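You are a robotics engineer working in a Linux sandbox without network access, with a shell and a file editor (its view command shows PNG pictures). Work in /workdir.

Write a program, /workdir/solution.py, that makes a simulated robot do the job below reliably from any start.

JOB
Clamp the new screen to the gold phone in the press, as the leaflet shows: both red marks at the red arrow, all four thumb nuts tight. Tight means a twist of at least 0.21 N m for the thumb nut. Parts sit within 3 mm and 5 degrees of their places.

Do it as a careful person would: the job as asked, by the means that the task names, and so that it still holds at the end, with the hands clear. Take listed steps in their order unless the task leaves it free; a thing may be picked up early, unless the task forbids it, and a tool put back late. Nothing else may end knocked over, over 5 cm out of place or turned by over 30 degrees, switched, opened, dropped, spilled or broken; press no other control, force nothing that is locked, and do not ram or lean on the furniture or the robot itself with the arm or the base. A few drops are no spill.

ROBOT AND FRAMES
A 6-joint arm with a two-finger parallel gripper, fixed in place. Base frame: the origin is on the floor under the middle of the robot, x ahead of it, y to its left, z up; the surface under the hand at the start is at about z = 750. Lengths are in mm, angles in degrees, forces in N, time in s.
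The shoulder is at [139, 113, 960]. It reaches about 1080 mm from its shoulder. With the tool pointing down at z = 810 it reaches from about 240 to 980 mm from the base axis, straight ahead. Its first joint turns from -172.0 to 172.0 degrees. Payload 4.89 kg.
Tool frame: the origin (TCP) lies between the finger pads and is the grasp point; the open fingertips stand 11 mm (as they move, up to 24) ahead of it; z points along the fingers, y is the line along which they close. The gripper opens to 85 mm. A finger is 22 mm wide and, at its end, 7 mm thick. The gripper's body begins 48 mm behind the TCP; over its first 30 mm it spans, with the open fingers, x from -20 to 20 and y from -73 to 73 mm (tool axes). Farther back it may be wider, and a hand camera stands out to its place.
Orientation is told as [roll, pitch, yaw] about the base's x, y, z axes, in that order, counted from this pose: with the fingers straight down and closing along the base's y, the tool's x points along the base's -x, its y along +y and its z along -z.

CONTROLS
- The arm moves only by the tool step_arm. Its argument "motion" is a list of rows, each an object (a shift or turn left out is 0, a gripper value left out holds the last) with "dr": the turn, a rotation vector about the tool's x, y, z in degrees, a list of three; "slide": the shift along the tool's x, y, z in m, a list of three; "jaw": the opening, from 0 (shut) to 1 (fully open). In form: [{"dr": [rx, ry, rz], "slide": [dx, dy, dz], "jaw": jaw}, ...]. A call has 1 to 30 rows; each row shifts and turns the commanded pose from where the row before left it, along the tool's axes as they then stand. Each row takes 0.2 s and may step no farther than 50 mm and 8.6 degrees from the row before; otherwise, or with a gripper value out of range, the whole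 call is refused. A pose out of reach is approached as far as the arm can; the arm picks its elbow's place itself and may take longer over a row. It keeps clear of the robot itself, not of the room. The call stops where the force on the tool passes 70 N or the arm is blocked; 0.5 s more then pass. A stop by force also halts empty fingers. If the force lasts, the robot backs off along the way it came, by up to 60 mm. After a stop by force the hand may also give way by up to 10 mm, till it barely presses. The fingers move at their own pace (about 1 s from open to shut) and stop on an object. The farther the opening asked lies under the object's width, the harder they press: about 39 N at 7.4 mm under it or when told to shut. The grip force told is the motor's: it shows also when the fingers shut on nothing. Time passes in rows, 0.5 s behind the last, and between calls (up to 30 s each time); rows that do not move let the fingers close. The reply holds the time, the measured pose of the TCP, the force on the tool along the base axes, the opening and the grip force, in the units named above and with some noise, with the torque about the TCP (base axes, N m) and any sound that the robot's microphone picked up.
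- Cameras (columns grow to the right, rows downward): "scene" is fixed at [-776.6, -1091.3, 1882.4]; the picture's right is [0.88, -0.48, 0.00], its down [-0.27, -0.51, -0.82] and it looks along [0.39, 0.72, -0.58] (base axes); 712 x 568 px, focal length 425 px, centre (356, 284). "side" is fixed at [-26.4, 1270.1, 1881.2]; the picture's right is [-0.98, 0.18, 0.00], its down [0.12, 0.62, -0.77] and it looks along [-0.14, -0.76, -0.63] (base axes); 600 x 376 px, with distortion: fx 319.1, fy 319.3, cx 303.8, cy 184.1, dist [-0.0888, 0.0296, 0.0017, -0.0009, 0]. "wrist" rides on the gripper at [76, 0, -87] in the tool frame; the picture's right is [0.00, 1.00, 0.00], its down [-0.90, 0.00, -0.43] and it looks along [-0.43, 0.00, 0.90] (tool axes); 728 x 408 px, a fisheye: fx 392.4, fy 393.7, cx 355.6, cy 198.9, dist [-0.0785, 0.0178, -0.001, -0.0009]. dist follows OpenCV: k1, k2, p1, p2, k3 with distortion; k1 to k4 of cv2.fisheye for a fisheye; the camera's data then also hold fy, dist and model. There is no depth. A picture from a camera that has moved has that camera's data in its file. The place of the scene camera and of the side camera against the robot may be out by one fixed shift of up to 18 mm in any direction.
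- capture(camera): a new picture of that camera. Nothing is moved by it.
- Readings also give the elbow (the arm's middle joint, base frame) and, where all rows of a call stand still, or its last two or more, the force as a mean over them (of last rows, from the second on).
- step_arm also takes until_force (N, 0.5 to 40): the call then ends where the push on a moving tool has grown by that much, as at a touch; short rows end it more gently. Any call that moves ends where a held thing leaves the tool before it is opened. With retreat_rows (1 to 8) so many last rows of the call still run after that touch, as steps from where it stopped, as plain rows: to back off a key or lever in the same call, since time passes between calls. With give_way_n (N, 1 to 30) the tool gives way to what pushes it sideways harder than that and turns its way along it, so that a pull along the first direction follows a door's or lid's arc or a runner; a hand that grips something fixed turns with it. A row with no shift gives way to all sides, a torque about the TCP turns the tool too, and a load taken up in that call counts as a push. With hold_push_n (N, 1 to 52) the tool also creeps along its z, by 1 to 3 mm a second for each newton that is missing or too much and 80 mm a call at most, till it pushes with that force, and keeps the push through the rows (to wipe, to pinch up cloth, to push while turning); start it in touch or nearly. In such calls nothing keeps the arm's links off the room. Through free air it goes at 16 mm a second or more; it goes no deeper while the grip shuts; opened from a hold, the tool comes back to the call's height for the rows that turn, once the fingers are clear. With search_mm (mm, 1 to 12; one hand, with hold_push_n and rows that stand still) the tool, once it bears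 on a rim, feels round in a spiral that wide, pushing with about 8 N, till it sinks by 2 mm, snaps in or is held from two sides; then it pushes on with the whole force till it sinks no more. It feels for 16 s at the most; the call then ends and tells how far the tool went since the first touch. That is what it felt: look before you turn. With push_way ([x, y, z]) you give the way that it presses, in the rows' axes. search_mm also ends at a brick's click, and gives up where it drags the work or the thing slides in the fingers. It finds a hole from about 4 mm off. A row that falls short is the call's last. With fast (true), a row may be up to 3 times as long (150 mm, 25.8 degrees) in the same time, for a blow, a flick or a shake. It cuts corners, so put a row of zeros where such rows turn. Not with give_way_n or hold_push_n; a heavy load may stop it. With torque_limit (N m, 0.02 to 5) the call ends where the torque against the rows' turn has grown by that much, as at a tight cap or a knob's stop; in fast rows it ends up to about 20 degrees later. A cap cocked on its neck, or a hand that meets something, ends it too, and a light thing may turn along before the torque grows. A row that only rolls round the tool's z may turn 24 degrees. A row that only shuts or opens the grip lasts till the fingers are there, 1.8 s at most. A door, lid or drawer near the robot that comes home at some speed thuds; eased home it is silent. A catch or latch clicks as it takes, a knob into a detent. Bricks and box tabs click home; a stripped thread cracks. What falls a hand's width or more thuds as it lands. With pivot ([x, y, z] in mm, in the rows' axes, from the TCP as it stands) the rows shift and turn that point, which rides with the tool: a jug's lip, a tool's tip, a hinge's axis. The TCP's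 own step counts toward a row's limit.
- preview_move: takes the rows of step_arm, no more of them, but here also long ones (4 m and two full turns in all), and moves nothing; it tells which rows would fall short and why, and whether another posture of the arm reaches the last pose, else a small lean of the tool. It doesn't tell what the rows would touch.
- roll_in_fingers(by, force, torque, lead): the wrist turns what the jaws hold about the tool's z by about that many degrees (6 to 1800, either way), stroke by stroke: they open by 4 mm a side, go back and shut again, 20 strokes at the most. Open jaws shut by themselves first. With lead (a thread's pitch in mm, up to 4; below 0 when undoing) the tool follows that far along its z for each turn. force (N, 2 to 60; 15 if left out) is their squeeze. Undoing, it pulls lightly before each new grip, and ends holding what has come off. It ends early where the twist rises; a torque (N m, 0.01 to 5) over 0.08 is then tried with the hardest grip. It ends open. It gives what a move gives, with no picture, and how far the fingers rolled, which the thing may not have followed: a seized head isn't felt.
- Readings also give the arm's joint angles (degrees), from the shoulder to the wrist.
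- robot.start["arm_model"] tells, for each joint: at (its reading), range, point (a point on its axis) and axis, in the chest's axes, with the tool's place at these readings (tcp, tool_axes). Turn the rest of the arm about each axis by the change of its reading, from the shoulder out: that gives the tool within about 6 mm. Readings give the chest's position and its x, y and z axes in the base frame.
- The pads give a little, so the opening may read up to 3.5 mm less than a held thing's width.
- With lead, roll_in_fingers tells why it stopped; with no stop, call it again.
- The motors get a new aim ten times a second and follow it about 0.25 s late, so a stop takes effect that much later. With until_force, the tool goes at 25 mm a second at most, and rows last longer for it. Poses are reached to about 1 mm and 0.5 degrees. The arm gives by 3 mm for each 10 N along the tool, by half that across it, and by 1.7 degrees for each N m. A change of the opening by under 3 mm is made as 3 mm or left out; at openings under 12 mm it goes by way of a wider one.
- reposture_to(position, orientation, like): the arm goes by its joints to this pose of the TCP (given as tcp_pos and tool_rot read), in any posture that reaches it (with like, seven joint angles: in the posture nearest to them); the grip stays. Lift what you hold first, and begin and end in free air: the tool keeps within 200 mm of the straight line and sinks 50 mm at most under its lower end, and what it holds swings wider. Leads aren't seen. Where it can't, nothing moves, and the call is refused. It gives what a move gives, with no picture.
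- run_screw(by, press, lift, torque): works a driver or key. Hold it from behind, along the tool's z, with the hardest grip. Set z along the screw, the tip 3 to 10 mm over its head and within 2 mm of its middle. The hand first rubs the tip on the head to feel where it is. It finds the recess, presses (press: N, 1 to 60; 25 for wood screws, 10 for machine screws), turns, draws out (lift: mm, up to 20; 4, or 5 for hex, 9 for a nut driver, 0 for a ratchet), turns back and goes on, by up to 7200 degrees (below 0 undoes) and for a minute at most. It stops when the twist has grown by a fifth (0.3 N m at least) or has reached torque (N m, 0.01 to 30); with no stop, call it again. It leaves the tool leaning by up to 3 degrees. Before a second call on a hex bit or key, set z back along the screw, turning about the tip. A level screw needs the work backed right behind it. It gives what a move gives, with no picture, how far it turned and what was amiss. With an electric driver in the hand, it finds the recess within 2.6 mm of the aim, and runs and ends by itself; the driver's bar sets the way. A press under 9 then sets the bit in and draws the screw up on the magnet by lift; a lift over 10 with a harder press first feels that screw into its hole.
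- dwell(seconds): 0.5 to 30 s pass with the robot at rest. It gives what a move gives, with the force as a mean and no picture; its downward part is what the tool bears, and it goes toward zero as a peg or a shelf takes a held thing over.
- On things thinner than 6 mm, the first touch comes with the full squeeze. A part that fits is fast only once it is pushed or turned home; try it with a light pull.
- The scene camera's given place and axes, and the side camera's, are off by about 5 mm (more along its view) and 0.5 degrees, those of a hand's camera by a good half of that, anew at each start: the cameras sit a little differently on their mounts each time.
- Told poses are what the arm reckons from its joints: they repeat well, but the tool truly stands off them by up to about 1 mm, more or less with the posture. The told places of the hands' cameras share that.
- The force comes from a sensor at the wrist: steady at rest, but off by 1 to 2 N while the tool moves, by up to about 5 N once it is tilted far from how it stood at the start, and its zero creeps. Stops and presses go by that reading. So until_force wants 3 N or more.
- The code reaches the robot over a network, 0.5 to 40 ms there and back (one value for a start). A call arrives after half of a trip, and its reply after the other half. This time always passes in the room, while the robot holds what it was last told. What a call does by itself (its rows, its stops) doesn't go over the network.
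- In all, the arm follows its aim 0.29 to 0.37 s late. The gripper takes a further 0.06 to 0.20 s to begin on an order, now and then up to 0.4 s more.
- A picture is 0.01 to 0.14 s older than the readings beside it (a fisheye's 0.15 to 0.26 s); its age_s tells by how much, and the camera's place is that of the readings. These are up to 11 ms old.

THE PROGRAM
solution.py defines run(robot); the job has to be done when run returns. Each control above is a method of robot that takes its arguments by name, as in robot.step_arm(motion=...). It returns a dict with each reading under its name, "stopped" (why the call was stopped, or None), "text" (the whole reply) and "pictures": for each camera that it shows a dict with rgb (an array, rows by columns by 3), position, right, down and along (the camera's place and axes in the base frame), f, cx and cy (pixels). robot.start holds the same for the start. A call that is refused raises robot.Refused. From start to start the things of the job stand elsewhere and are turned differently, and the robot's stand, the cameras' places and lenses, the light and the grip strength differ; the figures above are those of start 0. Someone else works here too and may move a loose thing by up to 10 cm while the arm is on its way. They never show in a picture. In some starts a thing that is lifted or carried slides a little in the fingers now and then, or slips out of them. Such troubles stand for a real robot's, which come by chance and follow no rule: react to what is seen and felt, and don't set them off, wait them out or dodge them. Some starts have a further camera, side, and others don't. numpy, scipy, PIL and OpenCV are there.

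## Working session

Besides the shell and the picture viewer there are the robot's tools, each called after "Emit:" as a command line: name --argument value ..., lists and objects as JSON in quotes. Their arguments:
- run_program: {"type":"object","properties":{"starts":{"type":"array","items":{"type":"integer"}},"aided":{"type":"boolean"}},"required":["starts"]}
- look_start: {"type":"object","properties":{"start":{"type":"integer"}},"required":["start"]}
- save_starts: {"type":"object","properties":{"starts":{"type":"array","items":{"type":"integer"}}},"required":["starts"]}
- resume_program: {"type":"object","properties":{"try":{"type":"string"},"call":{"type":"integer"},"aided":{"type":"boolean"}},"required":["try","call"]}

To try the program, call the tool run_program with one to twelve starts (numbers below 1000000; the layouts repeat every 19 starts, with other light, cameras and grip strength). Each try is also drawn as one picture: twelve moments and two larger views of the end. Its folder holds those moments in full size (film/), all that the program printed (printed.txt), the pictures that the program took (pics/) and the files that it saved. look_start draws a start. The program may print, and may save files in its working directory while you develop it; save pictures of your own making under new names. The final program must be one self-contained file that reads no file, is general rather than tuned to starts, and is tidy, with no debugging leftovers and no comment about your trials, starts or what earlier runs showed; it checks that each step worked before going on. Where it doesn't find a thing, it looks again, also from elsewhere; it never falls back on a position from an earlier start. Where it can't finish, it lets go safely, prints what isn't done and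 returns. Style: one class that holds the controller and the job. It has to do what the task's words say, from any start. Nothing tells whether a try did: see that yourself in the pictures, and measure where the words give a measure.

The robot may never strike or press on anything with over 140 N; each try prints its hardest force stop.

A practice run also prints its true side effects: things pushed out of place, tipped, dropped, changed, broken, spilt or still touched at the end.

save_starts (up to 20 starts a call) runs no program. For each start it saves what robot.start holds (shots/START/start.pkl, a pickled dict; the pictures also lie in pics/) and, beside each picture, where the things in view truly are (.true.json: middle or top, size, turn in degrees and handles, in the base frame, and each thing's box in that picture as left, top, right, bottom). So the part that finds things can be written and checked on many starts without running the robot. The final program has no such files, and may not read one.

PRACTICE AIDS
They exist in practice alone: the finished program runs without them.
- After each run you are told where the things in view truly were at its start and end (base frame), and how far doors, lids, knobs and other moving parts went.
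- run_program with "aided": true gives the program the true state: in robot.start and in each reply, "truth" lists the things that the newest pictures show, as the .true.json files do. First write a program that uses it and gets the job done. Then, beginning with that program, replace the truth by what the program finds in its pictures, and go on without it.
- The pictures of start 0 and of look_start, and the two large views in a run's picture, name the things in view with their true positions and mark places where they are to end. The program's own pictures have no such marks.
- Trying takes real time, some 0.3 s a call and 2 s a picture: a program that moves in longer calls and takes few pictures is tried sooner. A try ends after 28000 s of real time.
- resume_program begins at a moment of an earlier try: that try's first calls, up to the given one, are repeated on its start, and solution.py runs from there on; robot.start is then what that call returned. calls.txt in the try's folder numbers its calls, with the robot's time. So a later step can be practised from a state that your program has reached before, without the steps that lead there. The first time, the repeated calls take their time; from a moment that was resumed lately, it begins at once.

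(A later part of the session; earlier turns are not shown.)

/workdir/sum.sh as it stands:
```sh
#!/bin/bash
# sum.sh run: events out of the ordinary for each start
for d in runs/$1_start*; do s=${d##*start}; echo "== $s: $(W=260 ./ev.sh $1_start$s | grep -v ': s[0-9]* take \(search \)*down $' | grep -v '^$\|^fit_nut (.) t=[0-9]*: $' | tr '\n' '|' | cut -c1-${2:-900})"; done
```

Emit:
run_program --starts '[60,61,62,63,64,65,66,67,68,69,70,71]' --aided true

```text
start 60: the program ran to its end; ended at 1586 s after 1229 calls; force stops 0; side effects: none; picture: runs/050_start60/film.png
truly, at the start (base frame, mm): press base middle [665.0, -345.0, 781.0], turned -88.0 degrees; gold phone body middle [539.0, -193.0, 770.0], turned -83.0 degrees; new screen middle [528.0, -103.0, 767.0], turned -83.0 degrees; orange foam pad middle [658.0, -132.0, 770.0], turned 7.0 degrees; blue pressure plate middle [626.0, -490.0, 764.0], turned -86.0 degrees; yellow buffer middle [543.0, -328.0, 756.0], turned 175.0 degrees; yellow buffer middle [437.0, -395.0, 756.0], turned 167.0 degrees; yellow buffer middle [624.0, -615.0, 762.0], turned 28.0 degrees; yellow buffer middle [468.0, -358.0, 756.0], turned -177.0 degrees; thumb nut middle [338.0, -599.0, 757.0], turned 153.0 degrees; thumb nut middle [452.0, -555.0, 757.0], turned 180.0 degrees; thumb nut middle [680.0, -654.0, 763.0], turned -90.0 degrees; thumb nut middle [720.0, -582.0, 763.0], turned -122.0 degrees
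truly, at the end (base frame, mm): press base middle [665.0, -344.0, 781.0], turned -89.0 degrees; gold phone body middle [666.0, -344.0, 770.0], turned -89.0 degrees; new screen middle [666.0, -344.0, 774.0], turned -89.0 degrees; orange foam pad middle [664.0, -345.0, 779.0], turned 91.0 degrees; blue pressure plate middle [665.0, -344.0, 797.0], turned -89.0 degrees; yellow buffer middle [593.0, -305.0, 795.0], turned 145.0 degrees; yellow buffer middle [594.0, -387.0, 795.0], turned -102.0 degrees; yellow buffer middle [737.0, -385.0, 795.0], turned -117.0 degrees; yellow buffer middle [736.0, -303.0, 795.0], turned 88.0 degrees; thumb nut middle [737.0, -303.0, 809.0], turned 65.0 degrees; thumb nut middle [593.0, -386.0, 809.0], turned -96.0 degrees; thumb nut middle [737.0, -385.0, 809.0], turned 129.0 degrees; thumb nut middle [593.0, -304.0, 809.0], turned -127.0 degrees; ribbed plywood board middle [581.0, -142.0, 758.0], turned -83.0 degrees; press leaflet middle [882.0, -475.0, 883.0], turned -87.0 degrees; plywood peg board middle [651.0, -627.0, 755.0], turned -90.0 degrees
The screen is clamped to the phone.
END t=1586 real=2264 cpu=110

start 61: the program ran to its end; ended at 1598 s after 1228 calls; force stops 0; side effects: none; picture: runs/050_start61/film.png
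truly, at the start (base frame, mm): press base middle [593.0, -291.0, 781.0], turned -81.0 degrees; gold phone body middle [525.0, -168.0, 770.0], turned -89.0 degrees; new screen middle [524.0, -78.0, 767.0], turned -89.0 degrees; orange foam pad middle [650.0, -121.0, 770.0], turned 1.0 degrees; blue pressure plate middle [584.0, -433.0, 764.0], turned -90.0 degrees; yellow buffer middle [374.0, -451.0, 756.0], turned -44.0 degrees; yellow buffer middle [382.0, -295.0, 756.0], turned 141.0 degrees; yellow buffer middle [406.0, -357.0, 756.0], turned -171.0 degrees; yellow buffer middle [453.0, -370.0, 756.0], turned 124.0 degrees; thumb nut middle [461.0, -541.0, 763.0], turned -23.0 degrees; thumb nut middle [501.0, -590.0, 763.0], turned -90.0 degrees; thumb nut middle [611.0, -612.0, 763.0], turned 90.0 degrees; thumb nut middle [770.0, -605.0, 757.0], turned -175.0 degrees; pink cloth middle [445.0, 108.0, 772.0], its own corners [[403.0, 208.0, 751.0], [405.0, 122.0, 751.0], [507.0, 8.0, 751.0], [511.0, 138.0, 751.0]], 24% lying open; ribbed plywood board middle [572.0, -122.0, 758.0], turned -89.0 degrees
truly, at the end (base frame, mm): press base middle [592.0, -292.0, 781.0], turned -81.0 degrees; gold phone body middle [593.0, -292.0, 770.0], turned -81.0 degrees; new screen middle [593.0, -292.0, 774.0], turned -81.0 degrees; orange foam pad middle [592.0, -292.0, 779.0], turned 99.0 degrees; blue pressure plate middle [593.0, -293.0, 797.0], turned -81.0 degrees; yellow buffer middle [528.0, -344.0, 795.0], turned 62.0 degrees; yellow buffer middle [515.0, -263.0, 795.0], turned -177.0 degrees; yellow buffer middle [657.0, -240.0, 795.0], turned 106.0 degrees; yellow buffer middle [670.0, -321.0, 795.0], turned -32.0 degrees; thumb nut middle [670.0, -321.0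, 809.0], turned -160.0 degrees; thumb nut middle [657.0, -240.0, 809.0], turned -172.0 degrees; thumb nut middle [528.0, -344.0, 809.0], turned -178.0 degrees; thumb nut middle [515.0, -263.0, 809.0], turned -178.0 degrees; ribbed plywood board middle [572.0, -122.0, 758.0], turned -89.0 degrees; press leaflet middle [827.0, -358.0, 883.0], turned -92.0 degrees; plywood peg board middle [529.0, -563.0, 755.0], turned -90.0 degrees
The screen is clamped to the phone.
END t=1598 real=2283 cpu=110

start 62: the program ran to its end; ended at 1602 s after 1200 calls; force stops 1, the hardest at 215 N; side effects: sp buffer1 on the floor; picture: runs/050_start62/film.png
truly, at the start (base frame, mm): press base middle [565.0, -179.0, 781.0], turned 91.0 degrees; gold phone body middle [565.0, -45.0, 770.0], turned -99.0 degrees; new screen middle [578.0, 44.0, 767.0], turned -99.0 degrees; orange foam pad middle [695.0, -20.0, 770.0], turned -9.0 degrees; blue pressure plate middle [647.0, -354.0, 764.0], turned -92.0 degrees; yellow buffer middle [455.0, -310.0, 756.0], turned -169.0 degrees; yellow buffer middle [515.0, -367.0, 756.0], turned 75.0 degrees; yellow buffer middle [706.0, -146.0, 756.0], turned 92.0 degrees; yellow buffer middle [443.0, -477.0, 756.0], turned -79.0 degrees; thumb nut middle [378.0, -341.0, 757.0], turned -117.0 degrees; thumb nut middle [587.0, -447.0, 764.0], turned 108.0 degrees; thumb nut middle [630.0, -504.0, 763.0], turned -90.0 degrees; thumb nut middle [659.0, -456.0, 763.0], turned 12.0 degrees; ribbed plywood board middle [618.0, -8.0, 758.0], turned -99.0 degrees; pink cloth middle [495.0, 208.0, 772.0], its own corners [[453.0, 308.0, 751.0], [455.0, 222.0, 751.0], [557.0, 108.0, 751.0], [561.0, 237.0, 751.0]], 24%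 lying open; press leaflet middle [871.0, -340.0, 883.0], turned -95.0 degrees
truly, at the end (base frame, mm): press base middle [562.0, -175.0, 781.0], turned 92.0 degrees; gold phone body middle [561.0, -175.0, 770.0], turned 92.0 degrees; new screen middle [562.0, -175.0, 774.0], turned 92.0 degrees; orange foam pad middle [562.0, -176.0, 779.0], turned 92.0 degrees; blue pressure plate middle [562.0, -176.0, 797.0], turned -88.0 degrees; yellow buffer middle [489.0, -137.0, 795.0], turned 91.0 degrees; yellow buffer middle [492.0, -220.0, 795.0], turned 64.0 degrees; yellow buffer middle [636.0, -214.0, 795.0], turned 164.0 degrees; thumb nut middle [635.0, -214.0, 809.0], turned 121.0 degrees; thumb nut middle [491.0, -219.0, 809.0], turned 132.0 degrees; thumb nut middle [488.0, -137.0, 809.0], turned -61.0 degrees; thumb nut middle [632.0, -132.0, 809.0], turned -96.0 degrees; ribbed plywood board middle [618.0, -8.0, 758.0], turned -99.0 degrees; press leaflet middle [871.0, -340.0, 883.0], turned -95.0 degrees; plywood peg board middle [601.0, -477.0, 755.0], turned -90.0 degrees; shield can middle [617.0, -593.0, 764.0], turned -92.0 degrees
The screen is clamped to the phone.
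END t=1602 real=2169 cpu=109

start 63: the program ran to its end; ended at 1110 s after 641 calls; force stops 0; side effects: none; picture: runs/050_start63/film.png
truly, at the start (base frame, mm): press base middle [540.0, -342.0, 781.0], turned -100.0 degrees; gold phone body middle [507.0, -199.0, 770.0], turned -97.0 degrees; new screen middle [518.0, -110.0, 767.0], turned -97.0 degrees; orange foam pad middle [636.0, -169.0, 770.0], turned -7.0 degrees; blue pressure plate middle [569.0, -481.0, 764.0], turned -90.0 degrees; yellow buffer middle [374.0, -758.0, 756.0], turned 106.0 degrees; yellow buffer middle [368.0, -678.0, 756.0], turned 160.0 degrees; yellow buffer middle [694.0, -404.0, 756.0], turned 88.0 degrees; thumb nut middle [488.0, -630.0, 763.0], turned -90.0 degrees; thumb nut middle [545.0, -630.0, 763.0], turned -90.0 degrees; thumb nut middle [625.0, -608.0, 763.0], turned -132.0 degrees; thumb nut middle [731.0, -686.0, 757.0], turned 100.0 degrees
truly, at the end (base frame, mm): press base middle [540.0, -341.0, 781.0], turned -99.0 degrees; gold phone body middle [540.0, -341.0, 770.0], turned -100.0 degrees; new screen middle [541.0, -342.0, 774.0], turned -99.0 degrees; orange foam pad middle [540.0, -342.0, 779.0], turned 81.0 degrees; blue pressure plate middle [540.0, -342.0, 797.0], turned -100.0 degrees; yellow buffer middle [476.0, -289.0, 795.0], turned 149.0 degrees; yellow buffer middle [604.0, -394.0, 795.0], turned -89.0 degrees; yellow buffer middle [462.0, -370.0, 795.0], turned -92.0 degrees; yellow buffer middle [618.0, -313.0, 795.0], turned -60.0 degrees; thumb nut middle [569.0, -480.0, 757.0], turned -127.0 degrees; thumb nut middle [599.0, -323.0, 802.0], turned 111.0 degrees; thumb nut middle [617.0, -313.0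, 816.0], turned 113.0 degrees; thumb nut middle [731.0, -686.0, 757.0], turned 100.0 degrees; plywood peg board middle [573.0, -603.0, 755.0], turned -90.0 degrees; press leaflet middle [826.0, -421.0, 883.0], turned -92.0 degrees; shield can middle [567.0, -743.0, 764.0], turned -92.0 degrees
Stopped: thumb nut 1 is not on its stud.
Not done: thumb nuts, tightening.
END t=1110 real=1890 cpu=104

start 64: the program ran to its end; ended at 1851 s after 1334 calls; force stops 0; side effects: none; picture: runs/050_start64/film.png
truly, at the start (base frame, mm): press base middle [640.0, -248.0, 781.0], turned -92.0 degrees; gold phone body middle [505.0, -93.0, 770.0], turned -97.0 degrees; new screen middle [516.0, -4.0, 767.0], turned -97.0 degrees; orange foam pad middle [635.0, -64.0, 770.0], turned -7.0 degrees; blue pressure plate middle [390.0, -254.0, 764.0], turned 79.0 degrees; yellow buffer middle [682.0, -438.0, 756.0], turned 155.0 degrees; yellow buffer middle [681.0, -344.0, 756.0], turned -65.0 degrees; yellow buffer middle [782.0, -563.0, 756.0], turned 147.0 degrees; yellow buffer middle [435.0, -493.0, 756.0], turned -109.0 degrees; thumb nut middle [492.0, -393.0, 757.0], turned 132.0 degrees; thumb nut middle [573.0, -554.0, 763.0], turned -90.0 degrees; thumb nut middle [641.0, -550.0, 764.0], turned -117.0 degrees; thumb nut middle [671.0, -494.0, 763.0], turned -91.0 degrees; ribbed plywood board middle [557.0, -54.0, 758.0], turned -97.0 degrees; pink cloth middle [495.0, 158.0, 772.0], its own corners [[453.0, 258.0, 751.0], [455.0, 172.0, 751.0], [557.0, 58.0, 751.0], [561.0, 188.0, 751.0]], 24% lying open; press leaflet middle [878.0, -228.0, 883.0], turned -93.0 degrees
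truly, at the end (base frame, mm): press base middle [639.0, -247.0, 781.0], turned -92.0 degrees; gold phone body middle [640.0, -247.0, 770.0], turned -92.0 degrees; new screen middle [640.0, -247.0, 774.0], turned -92.0 degrees; orange foam pad middle [639.0, -247.0, 779.0], turned 88.0 degrees; blue pressure plate middle [639.0, -247.0, 797.0], turned 88.0 degrees; yellow buffer middle [712.0, -209.0, 795.0], turned 66.0 degrees; yellow buffer middle [710.0, -290.0, 795.0], turned 153.0 degrees; thumb nut middle [710.0, -290.0, 809.0], turned -18.0 degrees; thumb nut middle [569.0, -204.0, 809.0], turned 153.0 degrees; thumb nut middle [713.0, -208.0, 809.0], turned 118.0 degrees; thumb nut middle [566.0, -286.0, 809.0], turned 14.0 degrees; ribbed plywood board middle [557.0, -54.0, 758.0], turned -97.0 degrees; press leaflet middle [878.0, -228.0, 883.0], turned -93.0 degrees; plywood peg board middle [601.0, -527.0, 755.0], turned -90.0 degrees; pink cloth middle [495.0, 158.0, 772.0], its own corners [[453.0, 258.0, 751.0], [455.0, 172.0, 751.0], [557.0, 58.0, 751.0], [561.0, 188.0, 751.0]], 24% lying open
The screen is clamped to the phone.
END t=1851 real=2468 cpu=122

start 65: the program ran to its end; ended at 1653 s after 1228 calls; force stops 0; side effects: none; picture: runs/050_start65/film.png
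truly, at the start (base frame, mm): press base middle [479.0, -233.0, 781.0], turned -90.0 degrees; gold phone body middle [540.0, -105.0, 770.0], turned -82.0 degrees; new screen middle [528.0, -16.0, 767.0], turned -82.0 degrees; orange foam pad middle [658.0, -43.0, 770.0], turned 8.0 degrees; blue pressure plate middle [549.0, -369.0, 764.0], turned -95.0 degrees; yellow buffer middle [419.0, -357.0, 756.0], turned 50.0 degrees; yellow buffer middle [759.0, -509.0, 756.0], turned 100.0 degrees; yellow buffer middle [429.0, -455.0, 756.0], turned 84.0 degrees; yellow buffer middle [372.0, -406.0, 756.0], turned 95.0 degrees; thumb nut middle [531.0, -543.0, 763.0], turned -87.0 degrees; thumb nut middle [588.0, -539.0, 763.0], turned -87.0 degrees; thumb nut middle [688.0, -493.0, 763.0], turned -129.0 degrees; thumb nut middle [837.0, -552.0, 757.0], turned -83.0 degrees; ribbed plywood board middle [581.0, -54.0, 758.0], turned -82.0 degrees; pink cloth middle [495.0, 158.0, 772.0], its own corners [[453.0, 258.0, 751.0], [455.0, 172.0, 751.0], [557.0, 58.0, 751.0], [561.0, 188.0, 751.0]], 24% lying open
truly, at the end (base frame, mm): press base middle [479.0, -231.0, 781.0], turned -92.0 degrees; gold phone body middle [480.0, -231.0, 770.0], turned -92.0 degrees; new screen middle [479.0, -231.0, 774.0], turned -92.0 degrees; orange foam pad middle [479.0, -232.0, 779.0], turned 88.0 degrees; blue pressure plate middle [478.0, -232.0, 797.0], turned -92.0 degrees; yellow buffer middle [549.0, -275.0, 795.0], turned -131.0 degrees; thumb nut middle [406.0, -269.0, 809.0], turned -5.0 degrees; thumb nut middle [553.0, -193.0, 809.0], turned 164.0 degrees; thumb nut middle [550.0, -275.0, 809.0], turned -5.0 degrees; thumb nut middle [409.0, -187.0, 809.0], turned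 144.0 degrees; ribbed plywood board middle [581.0, -54.0, 758.0], turned -82.0 degrees; pink cloth middle [495.0, 158.0, 772.0], its own corners [[453.0, 258.0, 751.0], [455.0, 172.0, 751.0], [557.0, 58.0, 751.0], [561.0, 188.0, 751.0]], 24% lying open; plywood peg board middle [614.0, -511.0, 755.0], turned -87.0 degrees
The screen is clamped to the phone.
END t=1653 real=2320 cpu=105

start 66: the program ran to its end; ended at 1684 s after 1308 calls; force stops 0; side effects: none; picture: runs/050_start66/film.png
truly, at the start (base frame, mm): press base middle [342.0, 575.0, 781.0], turned -1.0 degrees; gold phone body middle [205.0, 463.0, 770.0], turned -2.0 degrees; new screen middle [115.0, 466.0, 767.0], turned -2.0 degrees; orange foam pad middle [164.0, 590.0, 770.0], turned 88.0 degrees; blue pressure plate middle [480.0, 554.0, 764.0], turned -3.0 degrees; yellow buffer middle [635.0, 535.0, 762.0], turned 132.0 degrees; yellow buffer middle [597.0, 496.0, 762.0], turned -44.0 degrees; yellow buffer middle [444.0, 402.0, 756.0], turned -95.0 degrees; yellow buffer middle [519.0, 308.0, 756.0], turned -170.0 degrees; thumb nut middle [715.0, 417.0, 757.0], turned 119.0 degrees; thumb nut middle [659.0, 489.0, 763.0], turned -105.0 degrees; thumb nut middle [641.0, 576.0, 763.0], turned 1.0 degrees; thumb nut middle [534.0, 689.0, 757.0], turned 86.0 degrees; ribbed plywood board middle [161.0, 512.0, 758.0], turned -2.0 degrees; plywood peg board middle [615.0, 548.0, 755.0], turned 1.0 degrees
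truly, at the end (base frame, mm): press base middle [342.0, 573.0, 781.0], turned -1.0 degrees; gold phone body middle [342.0, 574.0, 770.0], turned -1.0 degrees; new screen middle [342.0, 574.0, 774.0], turned -1.0 degrees; orange foam pad middle [342.0, 574.0, 779.0], turned 179.0 degrees; blue pressure plate middle [342.0, 574.0, 797.0], turned -1.0 degrees; yellow buffer middle [302.0, 647.0, 795.0], turned 170.0 degrees; yellow buffer middle [384.0, 645.0, 795.0], turned 141.0 degrees; thumb nut middle [382.0, 501.0, 809.0], turned -140.0 degrees; thumb nut middle [302.0, 646.0, 809.0], turned 65.0 degrees; thumb nut middle [300.0, 502.0, 809.0], turned 70.0 degrees; thumb nut middle [384.0, 645.0, 809.0], turned -90.0 degrees; ribbed plywood board middle [161.0, 512.0, 758.0], turned -2.0 degrees; press leaflet middle [386.0, 846.0, 883.0], turned -4.0 degrees; plywood peg board middle [615.0, 548.0, 755.0], turned 1.0 degrees; pink cloth middle [-58.0, 445.0, 772.0], its own corners [[-158.0, 403.0, 751.0], [-72.0, 405.0, 751.0], [42.0, 507.0, 751.0], [-87.0, 511.0, 751.0]], 24% lying open
The screen is clamped to the phone.
END t=1684 real=2281 cpu=122

start 67: the program ran to its end; ended at 1779 s after 1415 calls; force stops 0; side effects: none; picture: runs/050_start67/film.png
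truly, at the start (base frame, mm): press base middle [570.0, -156.0, 781.0], turned -99.0 degrees; gold phone body middle [473.0, -18.0, 770.0], turned -94.0 degrees; new screen middle [480.0, 71.0, 767.0], turned -94.0 degrees; orange foam pad middle [601.0, 17.0, 770.0], turned -4.0 degrees; blue pressure plate middle [357.0, -232.0, 764.0], turned -176.0 degrees; yellow buffer middle [521.0, -283.0, 756.0], turned -97.0 degrees; yellow buffer middle [444.0, -388.0, 762.0], turned -117.0 degrees; yellow buffer middle [626.0, -378.0, 762.0], turned -167.0 degrees; yellow buffer middle [656.0, -263.0, 756.0], turned -59.0 degrees; thumb nut middle [377.0, -454.0, 757.0], turned -129.0 degrees; thumb nut middle [518.0, -449.0, 763.0], turned -90.0 degrees; thumb nut middle [575.0, -450.0, 763.0], turned -90.0 degrees; thumb nut middle [705.0, -364.0, 757.0], turned -139.0 degrees; ribbed plywood board middle [524.0, 23.0, 758.0], turned -94.0 degrees; pink cloth middle [445.0, 258.0, 772.0], its own corners [[403.0, 358.0, 751.0], [405.0, 272.0, 751.0], [507.0, 158.0, 751.0], [511.0, 288.0, 751.0]], 24% lying open; press leaflet middle [832.0, -86.0, 883.0], turned -82.0 degrees
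truly, at the end (base frame, mm): press base middle [569.0, -156.0, 781.0], turned -100.0 degrees; gold phone body middle [569.0, -156.0, 770.0], turned -100.0 degrees; new screen middle [569.0, -156.0, 774.0], turned -100.0 degrees; orange foam pad middle [569.0, -156.0, 779.0], turned 80.0 degrees; blue pressure plate middle [569.0, -156.0, 797.0], turned -100.0 degrees; yellow buffer middle [633.0, -209.0, 795.0], turned 52.0 degrees; yellow buffer middle [647.0, -128.0, 795.0], turned 86.0 degrees; thumb nut middle [633.0, -208.0, 809.0], turned -2.0 degrees; thumb nut middle [492.0, -184.0, 809.0], turned 1.0 degrees; thumb nut middle [647.0, -128.0, 809.0], turned -175.0 degrees; thumb nut middle [506.0, -103.0, 809.0], turned 89.0 degrees; ribbed plywood board middle [524.0, 23.0, 758.0], turned -94.0 degrees; press leaflet middle [832.0, -86.0, 883.0], turned -82.0 degrees; plywood peg board middle [547.0, -423.0, 755.0], turned -90.0 degrees; pink cloth middle [445.0, 258.0, 772.0], its own corners [[403.0, 358.0, 751.0], [405.0, 272.0, 751.0], [507.0, 158.0, 751.0], [511.0, 288.0, 751.0]], 24% lying open
The screen is clamped to the phone.
END t=1779 real=2399 cpu=123

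start 68: the program ran to its end; ended at 1723 s after 1327 calls; force stops 0; side effects: none; picture: runs/050_start68/film.png
truly, at the start (base frame, mm): press base middle [572.0, -344.0, 781.0], turned -90.0 degrees; gold phone body middle [482.0, -211.0, 770.0], turned -98.0 degrees; new screen middle [495.0, -121.0, 767.0], turned -98.0 degrees; orange foam pad middle [612.0, -184.0, 770.0], turned -8.0 degrees; blue pressure plate middle [531.0, -475.0, 764.0], turned -88.0 degrees; yellow buffer middle [738.0, -706.0, 756.0], turned -31.0 degrees; yellow buffer middle [391.0, -443.0, 756.0], turned 38.0 degrees; yellow buffer middle [386.0, -643.0, 756.0], turned -67.0 degrees; yellow buffer middle [839.0, -564.0, 756.0], turned -57.0 degrees; thumb nut middle [397.0, -535.0, 757.0], turned -15.0 degrees; thumb nut middle [481.0, -593.0, 763.0], turned 145.0 degrees; thumb nut middle [607.0, -582.0, 763.0], turned 52.0 degrees; thumb nut middle [792.0, -557.0, 757.0], turned -115.0 degrees; sim reader middle [511.0, -741.0, 765.0], turned -92.0 degrees; plywood peg board middle [551.0, -627.0, 755.0], turned -90.0 degrees
truly, at the end (base frame, mm): press base middle [572.0, -344.0, 781.0], turned -90.0 degrees; gold phone body middle [572.0, -344.0, 770.0], turned -90.0 degrees; new screen middle [573.0, -343.0, 774.0], turned -90.0 degrees; orange foam pad middle [572.0, -345.0, 779.0], turned 90.0 degrees; blue pressure plate middle [572.0, -344.0, 797.0], turned -90.0 degrees; yellow buffer middle [644.0, -385.0, 795.0], turned 144.0 degrees; thumb nut middle [644.0, -304.0, 809.0], turned -147.0 degrees; thumb nut middle [500.0, -385.0, 809.0], turned -103.0 degrees; thumb nut middle [644.0, -386.0, 809.0], turned -108.0 degrees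; thumb nut middle [500.0, -303.0, 809.0], turned -91.0 degrees; ribbed plywood board middle [535.0, -173.0, 758.0], turned -98.0 degrees; press leaflet middle [841.0, -300.0, 883.0], turned -97.0 degrees; plywood peg board middle [551.0, -627.0, 755.0], turned -90.0 degrees; pink cloth middle [445.0, 58.0, 772.0], its own corners [[403.0, 158.0, 751.0], [405.0, 72.0, 751.0], [507.0, -42.0, 751.0], [511.0, 87.0, 751.0]], 24% lying open
The screen is clamped to the phone.
END t=1723 real=2293 cpu=112

start 69: the program ran to its end; ended at 1264 s after 913 calls; force stops 0; side effects: none; picture: runs/050_start69/film.png
truly, at the start (base frame, mm): press base middle [658.0, -200.0, 781.0], turned -90.0 degrees; gold phone body middle [549.0, -59.0, 770.0], turned -99.0 degrees; new screen middle [562.0, 30.0, 767.0], turned -99.0 degrees; orange foam pad middle [679.0, -33.0, 770.0], turned -9.0 degrees; blue pressure plate middle [701.0, -338.0, 764.0], turned -89.0 degrees; yellow buffer middle [882.0, -515.0, 756.0], turned 73.0 degrees; yellow buffer middle [511.0, -260.0, 756.0], turned 21.0 degrees; yellow buffer middle [842.0, -414.0, 756.0], turned -16.0 degrees; yellow buffer middle [778.0, -84.0, 756.0], turned 159.0 degrees; thumb nut middle [450.0, -333.0, 757.0], turned -111.0 degrees; thumb nut middle [540.0, -499.0, 763.0], turned 34.0 degrees; thumb nut middle [632.0, -451.0, 763.0], turned 46.0 degrees; thumb nut middle [763.0, -508.0, 757.0], turned 122.0 degrees; ribbed plywood board middle [602.0, -22.0, 758.0], turned -99.0 degrees; pink cloth middle [545.0, 208.0, 772.0], its own corners [[503.0, 308.0, 751.0], [505.0, 222.0, 751.0], [607.0, 108.0, 751.0], [611.0, 237.0, 751.0]], 24% lying open
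truly, at the end (base frame, mm): press base middle [658.0, -198.0, 781.0], turned -92.0 degrees; gold phone body middle [658.0, -198.0, 770.0], turned -92.0 degrees; new screen middle [658.0, -199.0, 774.0], turned -92.0 degrees; orange foam pad middle [657.0, -199.0, 779.0], turned 88.0 degrees; blue pressure plate middle [658.0, -198.0, 797.0], turned -91.0 degrees; yellow buffer middle [728.0, -242.0, 795.0], turned 111.0 degrees; yellow buffer middle [731.0, -160.0, 795.0], turned 5.0 degrees; thumb nut middle [728.0, -242.0, 809.0], turned -144.0 degrees; thumb nut middle [731.0, -160.0, 809.0], turned -48.0 degrees; thumb nut middle [584.0, -237.0, 809.0], turned -152.0 degrees; thumb nut middle [587.0, -155.0, 809.0], turned -143.0 degrees; ribbed plywood board middle [602.0, -22.0, 758.0], turned -99.0 degrees; press leaflet middle [934.0, -155.0, 883.0], turned -94.0 degrees; plywood peg board middle [618.0, -488.0, 755.0], turned -92.0 degrees; sim reader middle [611.0, -591.0, 765.0], turned -92.0 degrees; shield can middle [667.0, -593.0, 764.0], turned -92.0 degrees
Stopped: thumb nut 2 is no longer seen on its stud.
Not done: tightening.
END t=1264 real=1860 cpu=103

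start 70: the program ran to its end; ended at 1747 s after 1355 calls; force stops 0; side effects: none; picture: runs/050_start70/film.png
truly, at the start (base frame, mm): press base middle [635.0, -306.0, 781.0], turned -95.0 degrees; gold phone body middle [536.0, -150.0, 770.0], turned -82.0 degrees; new screen middle [523.0, -61.0, 767.0], turned -82.0 degrees; orange foam pad middle [653.0, -88.0, 770.0], turned 8.0 degrees; blue pressure plate middle [613.0, -437.0, 764.0], turned -90.0 degrees; yellow buffer middle [543.0, -603.0, 762.0], turned -146.0 degrees; yellow buffer middle [446.0, -368.0, 756.0], turned -86.0 degrees; yellow buffer middle [355.0, -471.0, 756.0], turned 108.0 degrees; yellow buffer middle [459.0, -424.0, 756.0], turned 145.0 degrees; thumb nut middle [411.0, -677.0, 757.0], turned -64.0 degrees; thumb nut middle [562.0, -528.0, 763.0], turned 55.0 degrees; thumb nut middle [597.0, -600.0, 763.0], turned -2.0 degrees; thumb nut middle [781.0, -639.0, 757.0], turned -74.0 degrees
truly, at the end (base frame, mm): press base middle [634.0, -306.0, 781.0], turned -95.0 degrees; gold phone body middle [635.0, -306.0, 770.0], turned -95.0 degrees; new screen middle [635.0, -307.0, 774.0], turned -95.0 degrees; orange foam pad middle [634.0, -306.0, 779.0], turned 85.0 degrees; blue pressure plate middle [634.0, -305.0, 797.0], turned -96.0 degrees; yellow buffer middle [710.0, -272.0, 795.0], turned -178.0 degrees; yellow buffer middle [566.0, -259.0, 795.0], turned 144.0 degrees; yellow buffer middle [702.0, -354.0, 795.0], turned -17.0 degrees; thumb nut middle [559.0, -340.0, 809.0], turned -42.0 degrees; thumb nut middle [702.0, -353.0, 809.0], turned 169.0 degrees; thumb nut middle [710.0, -272.0, 809.0], turned 147.0 degrees; thumb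 nut middle [567.0, -258.0, 809.0], turned -130.0 degrees; ribbed plywood board middle [576.0, -99.0, 758.0], turned -82.0 degrees; press leaflet middle [870.0, -295.0, 883.0], turned -89.0 degrees; plywood peg board middle [601.0, -577.0, 755.0], turned -90.0 degrees; pink cloth middle [495.0, 108.0, 772.0], its own corners [[453.0, 208.0, 751.0], [455.0, 122.0, 751.0], [557.0, 8.0, 751.0], [561.0, 138.0, 751.0]], 24% lying open
The screen is clamped to the phone.
END t=1747 real=2417 cpu=107

start 71: the program ran to its end; ended at 1963 s after 1501 calls; force stops 0; side effects: none; picture: runs/050_start71/film.png
truly, at the start (base frame, mm): press base middle [629.0, -296.0, 781.0], turned -87.0 degrees; gold phone body middle [508.0, -148.0, 770.0], turned -95.0 degrees; new screen middle [516.0, -58.0, 767.0], turned -95.0 degrees; orange foam pad middle [636.0, -115.0, 770.0], turned -5.0 degrees; blue pressure plate middle [401.0, -353.0, 764.0], turned -108.0 degrees; yellow buffer middle [778.0, -651.0, 756.0], turned 83.0 degrees; yellow buffer middle [356.0, -599.0, 756.0], turned -45.0 degrees; yellow buffer middle [638.0, -480.0, 756.0], turned -129.0 degrees; yellow buffer middle [663.0, -546.0, 762.0], turned -177.0 degrees; thumb nut middle [450.0, -559.0, 757.0], turned -37.0 degrees; thumb nut middle [573.0, -604.0, 763.0], turned -90.0 degrees; thumb nut middle [630.0, -604.0, 763.0], turned -90.0 degrees; thumb nut middle [698.0, -607.0, 764.0], turned -123.0 degrees
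truly, at the end (base frame, mm): press base middle [629.0, -296.0, 781.0], turned -88.0 degrees; gold phone body middle [629.0, -296.0, 770.0], turned -88.0 degrees; new screen middle [629.0, -296.0, 774.0], turned -87.0 degrees; orange foam pad middle [629.0, -295.0, 779.0], turned 92.0 degrees; blue pressure plate middle [629.0, -295.0, 797.0], turned -88.0 degrees; yellow buffer middle [702.0, -334.0, 795.0], turned 46.0 degrees; thumb nut middle [699.0, -252.0, 809.0], turned 164.0 degrees; thumb nut middle [558.0, -339.0, 809.0], turned 2.0 degrees; thumb nut middle [555.0, -257.0, 809.0], turned 111.0 degrees; thumb nut middle [702.0, -334.0, 809.0], turned 135.0 degrees; ribbed plywood board middle [559.0, -108.0, 758.0], turned -95.0 degrees; press leaflet middle [868.0, -340.0, 883.0], turned -94.0 degrees; plywood peg board middle [601.0, -577.0, 755.0], turned -90.0 degrees; pink cloth middle [495.0, 108.0, 772.0], its own corners [[453.0, 208.0, 751.0], [455.0, 122.0, 751.0], [557.0, 8.0, 751.0], [561.0, 137.0, 751.0]], 24% lying open
The screen is clamped to the phone.
END t=1963 real=2544 cpu=154
```

```bash
cd /workdir; ./sum.sh 050 700; grep -n "70 N\|force" runs/050_start62/trace.txt | cut -c1-260 | head
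```

```text
== 60: fit_ring (thumb nut 0) t=418: s4 take down MOVE!T<734.7 -303.1 858.0 y-124.6>None |fit_ring (thumb nut 2) t=722: s2 take aside take search down |tighten  t=1052|
== 61: fit_ring (buffer 2) t=321: s2 take search DOWN![[671, -320] z[788, 800] y58 t0] aside take down |fit_ring (thumb nut 3) t=915: s1 take aside MOVE!T<584.2 -434.3 857.9 y-50.2>stopped in row 3: the held thing left the tool; TAKE! take down |tighten  t=1115|
== 62: fit_ring (buffer 0) t=255: s4 TAKE! take down |tighten  t=1046|
== 63: fit_flat (pressure plate) t=209: s1 TAKE! take down |fit_ring (thumb nut 0) t=443: s4 take down on0 s3 take search down on0 s2 take MOVE!T<619.0 -311.9 852.5 y-160.9>None search search search DOWN![[620, -312] z[824, 839] y-138 t0] aside take MOVE!T<619.0 -312.2 851.0 y-160.3>None search search search DOWN![[622|
== 64: fit_ring (buffer 3) t=396: s1 take aside MOVE!T<390.7 -254.3 857.4 y-60.9>stopped in row 3: the held thing left the tool; TAKE! take down |fit_ring (thumb nut 2) t=812: s2 take MOVE!T<610.9 -432.8 860.0 y-128.1>stopped in row 7: the held thing left the tool FPA on0 s1 take down |fit_ring (thumb nut 3) t=1012: s0 s1 appr0 #125 |  fallen umb nut P<540.5 -448.4 752.8 y0.0>) -> (T<543. [[543, -447] z[750, 765] y19 t180] #127 take aside appr0 #130 |  fallen umb nut P<390.4 -254.1 750.2 y168.8>) -> (P<39 [[394, -252] z[745, 781] y-61 t90] #132 take aside take search down |tighten  t=1275|
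== 65: fit_ring (thumb nut 3) t=875: s1 MOVE!T<794.0 -591.6 881.5 y1.5 t13.6>None take aside take search down |tighten  t=1070|
== 66: fit_flat (phone) t=57: s1 take DOWN![[343, 575] z[780, 789] y89 t0] down |fit_ring (thumb nut 1) t=589: s3 take MOVE!T<436.3 558.9 862.9 y96.6>stopped in row 9: the held thing left the tool; t on0 s2 take search DOWN![[382, 504] z[809, 824] y-38 t0] aside take down |fit_ring (thumb nut 3) t=970: s0 s1 take down |tighten  t=1150|
== 67: fit_flat (screen) t=121: s1 MOVE!T<480.4 71.4 797.9 y-4.1>stopped in row 3: the held thing left the tool; th TAKE! take down |fit_flat (pressure plate) t=226: s1 MOVE!T<357.2 -231.8 859.1 y-86.1>stopped in row 3: the held thing left the tool; TAKE! take search down |fit_ring (thumb nut 0) t=453: s4 MOVE!T<705.3 -363.4 858.7 y-40.1>stopped in row 3: the held thing left the tool; TAKE! appr0 #87 |  fallen None  #89 take down |fit_ring (thumb nut 3) t=927: s0 s1 MOVE!T<754.7 -410.9 1037.2 y-67.5 t14.7>None appr0 #125 |  fallen umb nut P<792.7 -336.8 753.5 y0.0>) -> (T<796.  #127 MOVE!T<792.3 -354.5 787.7 y76.7 t35.0>stopped in row 3: the held thing left the  TAKE! appr0 #129 |  fallen umb nut T
== 68: fit_flat (phone) t=60: s1 take DOWN![[573, -345] z[780, 791] y0 t1] DOWN![[573, -345] z[781, 790] y0 t0] down |fit_ring (buffer 2) t=377: s2 take aside take down |fit_ring (buffer 3) t=449: s1 MOVE!T<781.6 -624.0 867.2 y4.6 t31.0>None take aside take down |fit_ring (thumb nut 3) t=998: s1 take aside take down |tighten  t=1170|
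== 69: fit_ring (buffer 3) t=375: s1 take aside take down |tighten  t=1078|
== 70: fit_ring (buffer 2) t=314: s2 TAKE! take down |fit_ring (thumb nut 3) t=885: s1 take aside take down |tighten  t=1059|
== 71: fit_flat (screen) t=117: s1 take aside FPA take down |fit_ring (buffer 3) t=392: s1 take aside take down |fit_ring (thumb nut 2) t=767: s2 take down on0 s1 take search down |fit_ring (thumb nut 3) t=970: s0 s1 appr0 #125 |  fallen None [[663, -325] z[789, 804] y80 t180] #127 MOVE!T<628.3 360.7 1052.3 y32.6 t11.7>None s2 appr0 #149 |  fallen None [[663, -325] z[789, 804] y80 t180] #151 appr0 #152 |  fallen umb nut P<660.2 -319.3 788.7 y137.0>) -> (T<66 [[663, -325] z[789, 804] y80 t180] #154 take aside appr0 #157 |  fallen None [[399, -338] z[750, 765] y53 t180] #159 s0 s2 appr0 #168 |  fallen umb nut P<396.8 -337.8 752.7 y0.0>) -> (T<399. [[399, -338] z[750, 765] y53 t180] #170 take aside ap
140:      search T<566.3 -178.1 816.7 y0.6 t0.7> F [-0.4, -0.1, -0.7] T 0.03 gap 18.0 24.0 stopped in row 3: it sank and bears again, or is held from two sides; the commanded pose is now the measured one TRUE[[566.0, -178.0] z[783.0, 811.0] y1 t0] time_s: 246.
320:        search T<493.4 -220.4 837.9 y29.4 t0.7> F [-0.4, -0.9, -0.1] T -0.01 gap 26.4 16.5 stopped in row 3: it sank and bears again, or is held from two sides; the commanded pose is now the measured one TRUE[[493.0, -220.0] z[809.0, 824.0] y-86 t0] time_s
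648:    nudge T<743.1 -49.4 906.3 y39.1 t26.1> F [-2.0, -1.3, 2.0] T 0.02 gap 81.2 0.5 stopped in row 1: the force on the tool passed its limit at 215 N (the readings are from after the stop); the commanded pose is no TRUE[[632.0, -132.0] z[802.0, 817.0] y52 t
```

```bash
cd /workdir && wc -l src/*.py | tail -20 && sed -n 620,665p runs/050_start62/trace.txt | cut -c1-260
```

```text
   395 src/a_vision.py
   390 src/a_vision_v3.py
   390 src/a_vision_v4.py
   387 src/a_vision_v5.py
   395 src/a_vision_v6.py
   971 src/b_job.py
   581 src/b_job_v1.py
   755 src/b_job_v2.py
   873 src/b_job_v3.py
   905 src/b_job_v4.py
   934 src/b_job_v5.py
   971 src/b_job_v6.py
    91 src/c_dev.py
  8038 total
    nudge T<493.6 -219.8 830.4 y22.0 t0.3> F [-0.8, -1.2, 0.3] T 0.06 gap 28.0 23.6  TRUE[[493.0, -220.0] z[802.0, 817.0] y-23 t0] 
    nudge T<493.6 -219.9 830.4 y17.2 t0.3> F [-0.8, -1.3, 0.3] T 0.06 gap 28.0 22.9  TRUE[[493.0, -220.0] z[802.0, 817.0] y-28 t0] 
    nudge T<493.6 -219.9 830.4 y12.1 t0.3> F [-1.0, -0.8, 0.1] T 0.05 gap 28.0 23.0  TRUE[[493.0, -220.0] z[802.0, 817.0] y-33 t0] 
    nudge T<493.6 -219.9 830.3 y7.0 t0.3> F [-1.0, -1.1, 0.0] T 0.06 gap 28.0 22.7  TRUE[[493.0, -220.0] z[802.0, 817.0] y-38 t0] 
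    nudge T<493.6 -219.9 830.3 y2.0 t0.3> F [-0.7, -0.8, 0.2] T 0.06 gap 28.0 22.9  TRUE[[493.0, -220.0] z[801.0, 816.0] y-43 t0] 
    nudge T<493.6 -220.0 830.3 y-2.8 t0.3> F [-1.0, -1.0, 0.2] T 0.07 gap 28.0 22.5  TRUE[[493.0, -220.0] z[801.0, 816.0] y-48 t0] 
    nudge T<493.6 -220.0 830.3 y-7.7 t0.3> F [-0.9, -1.2, 0.2] T 0.06 gap 28.0 23.4  TRUE[[493.0, -220.0] z[801.0, 816.0] y-53 t0] 
WATCH t=1209.0 orange ([775.0, 784.0], 0) rows 1 ['dr']
    nudge T<493.6 -220.0 830.3 y-12.9 t0.3> F [-0.7, -1.0, -0.1] T 0.05 gap 28.0 23.4  TRUE[[493.0, -220.0] z[801.0, 816.0] y-58 t0] 
WATCH t=1209.9 orange ([775.0, 783.0], 0) rows 1 ['dr']
    nudge T<493.3 -219.9 829.8 y-18.1 t0.3> F [-0.8, -1.0, 0.3] T 0.05 gap 28.0 22.9  TRUE[[493.0, -220.0] z[801.0, 816.0] y-63 t0] 
    nudge T<493.8 -220.1 829.4 y-23.0 t0.1> F [-0.4, -1.0, -0.1] T 0.04 gap 28.0 22.7  TRUE[[494.0, -220.0] z[801.0, 816.0] y-70 t0] 
    nudge T<493.8 -220.0 829.4 y-27.7 t0.2> F [2.6, -1.2, 0.1] T 0.06 gap 28.0 23.3  TRUE[[494.0, -220.0] z[801.0, 816.0] y-75 t0] 
    nudge T<493.9 -220.0 829.4 y-32.9 t0.2> F [2.5, -1.3, -0.2] T 0.06 gap 28.0 22.8  TRUE[[494.0, -220.0] z[801.0, 816.0] y-80 t0] 
    nudge T<493.9 -219.9 829.4 y-37.9 t0.2> F [3.3, -2.3, -0.1] T 0.07 gap 28.0 23.3  TRUE[[494.0, -220.0] z[801.0, 816.0] y-85 t0] 
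    nudge T<493.9 -219.9 829.4 y-43.0 t0.2> F [3.5, -2.1, -0.2] T 0.05 gap 28.0 23.1  TRUE[[494.0, -220.0] z[801.0, 816.0] y-90 t0] 
  ease (0 0.12 90 22) -> (0.02 0) 
          . refine pressure plate sup 0.62 seen 0.81 sc 0.65 P<566.6 -179.3 783.2 y-179.6 t0.1>
        track (pressure plate P<566.6 -178.4 783.2 y-179.3 t0.0> (view124)) -> P<566.6 -179.3 783.2 y-179.6 t0.1> TRUE[[566.0, -179.0] z[783.0, 811.0] y0 t0] #124
      follow_press  -> True P<565.6 -178.8 750.1 y-179.3 t0.0>TRUE[[566.0, -179.0] z[750.0, 811.0] y-180 t0]
      . refine thumb nut sup 0.90 seen 1.00 sc 0.69 P<637.6 -136.8 803.0 y0.0 t0.0>
    ring_on (thumb nut 1) -> P<637.6 -136.8 803.0 y0.0 t0.0> 
    feel (T<637.6 -136.8 831.6 y63.6 t0.0>) -> True T<638.2 -136.7 831.7 y63.5 t0.1> F[-0.8, -1.0, 0.9]
    nudge T<637.9 -136.5 831.9 y58.6 t0.1> F [-0.8, -0.8, 0.2] T 0.06 gap 26.0 17.9  TRUE[[637.0, -137.0] z[802.0, 817.0] y80 t0] 
    nudge T<637.9 -136.6 831.9 y53.9 t0.1> F [-0.4, -1.4, 0.2] T 0.05 gap 26.0 18.3  TRUE[[637.0, -137.0] z[802.0, 817.0] y76 t0] 
    nudge T<638.0 -136.6 831.9 y48.7 t0.1> F [-1.0, -0.7, 0.2] T 0.05 gap 26.0 17.4  TRUE[[637.0, -137.0] z[802.0, 817.0] y71 t0] 
    nudge T<638.0 -136.6 831.8 y43.9 t0.1> F [-0.7, -1.0, 0.0] T 0.06 gap 26.0 17.6  TRUE[[637.0, -137.0] z[802.0, 817.0] y66 t0] 
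    nudge T<638.0 -136.7 831.8 y38.7 t0.1> F [-0.9, -1.1, 0.1] T 0.07 gap 26.0 18.9  TRUE[[637.0, -137.0] z[802.0, 817.0] y60 t0] 
    nudge T<743.1 -49.4 906.3 y39.1 t26.1> F [-2.0, -1.3, 2.0] T 0.02 gap 81.2 0.5 stopped in row 1: the force on the tool passed its limit at 215 N (the readings are from after the stop); the commanded pose is no TRUE[[632.0, -132.0] z[802.0, 817.0] y52 t0] 
  ease (1 0.12 90 22) -> (0.05 0) 
      move (T<492.7 -137.8 864.1 y-29.4 t0.0> 40) -> False T<495.5 -135.6 854.0 y-29.0 t2.5>None
          . refine pressure plate sup 0.62 seen 0.81 sc 0.66 P<562.8 -175.1 783.2 y-177.9 t0.1>
        track (pressure plate P<566.6 -178.4 783.2 y-179.3 t0.0> (view126)) -> P<562.8 -175.1 783.2 y-177.9 t0.1> TRUE[[562.0, -176.0] z[783.0, 811.0] y2 t0] #126
      follow_press  -> True P<561.8 -175.5 750.1 y-177.9 t0.0>TRUE[[562.0, -175.0] z[750.0, 811.0] y-178 t0]
      . refine thumb nut sup 0.73 seen 0.97 sc 0.58 P<488.1 -137.0 802.8 y0.0 t0.0>
    ring_on (thumb nut 2) -> P<488.1 -137.0 802.8 y0.0 t0.0> 
    feel (T<488.1 -137.0 831.4 y54.9 t0.0>) -> True T<488.3 -136.8 831.2 y55.0 t0.1> F[-0.9, -1.0, 0.3]
    nudge T<488.4 -136.9 831.4 y50.0 t0.1> F [-0.6, -0.9, 0.3] T 0.05 gap 27.6 20.7  TRUE[[488.0, -137.0] z[802.0, 817.0] y131 t0] 
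    nudge T<488.5 -136.9 831.3 y45.2 t0.1> F [-0.1, -0.7, 0.0] T 0.06 gap 27.6 20.2  TRUE[[488.0, -137.0] z[802.0, 817.0] y126 t0] 
    nudge T<488.5 -136.9 831.3 y39.9 t0.1> F [-0.4, -1.7, 0.2] T 0.06 gap 27.6 20.8  TRUE[[488.0, -137.0] z[802.0, 817.0] y121 t0] 
    nudge T<488.5 -136.9 831.3 y35.1 t0.1> F [-0.5, -1.0, 0.2] T 0.05 gap 27.6 20.6  TRUE[[488.0, -137.0] z[802.0, 817.0] y116 t0] 
    nudge T<488.5 -137.0 831.3 y29.9 t0.1> F [-0.8, -0.5, 0.0] T 0.07 gap 27.6 20.2  TRUE[[488.0, -137.0] z[802.0, 817.0] y111 t0] 
    nudge T<488.5 -137.0 831.3 y25.0 t0.1> F [-0.4, -1.2, 0.0] T 0.07 gap 27.6 20.5  TRUE[[488.0, -137.0] z[802.0, 817.0] y106 t0] 
    nudge T<488.6 -137.0 831.3 y19.8 t0.1> F [-0.4, -1.1, 0.0] T 0.07 gap 27.6 20.5  TRUE[[488.0, -137.0] z[802.0, 817.0] y101 t0] 
    nudge T<488.6 -137.1 831.2 y14.8 t0.1> F [-0.6, -1.3, 0.2] T 0.07 gap 27.6 20.2  TRUE[[488.0, -137.0] z[801.0, 816.0] y96 t0] 
    nudge T<488.6 -137.1 831.2 y10.2 t0.1> F [-0.8, -1.2, -0.2] T 0.06 gap 27.6 21.2  TRUE[[488.0, -137.0] z[801.0, 816.0] y91 t0] 
```

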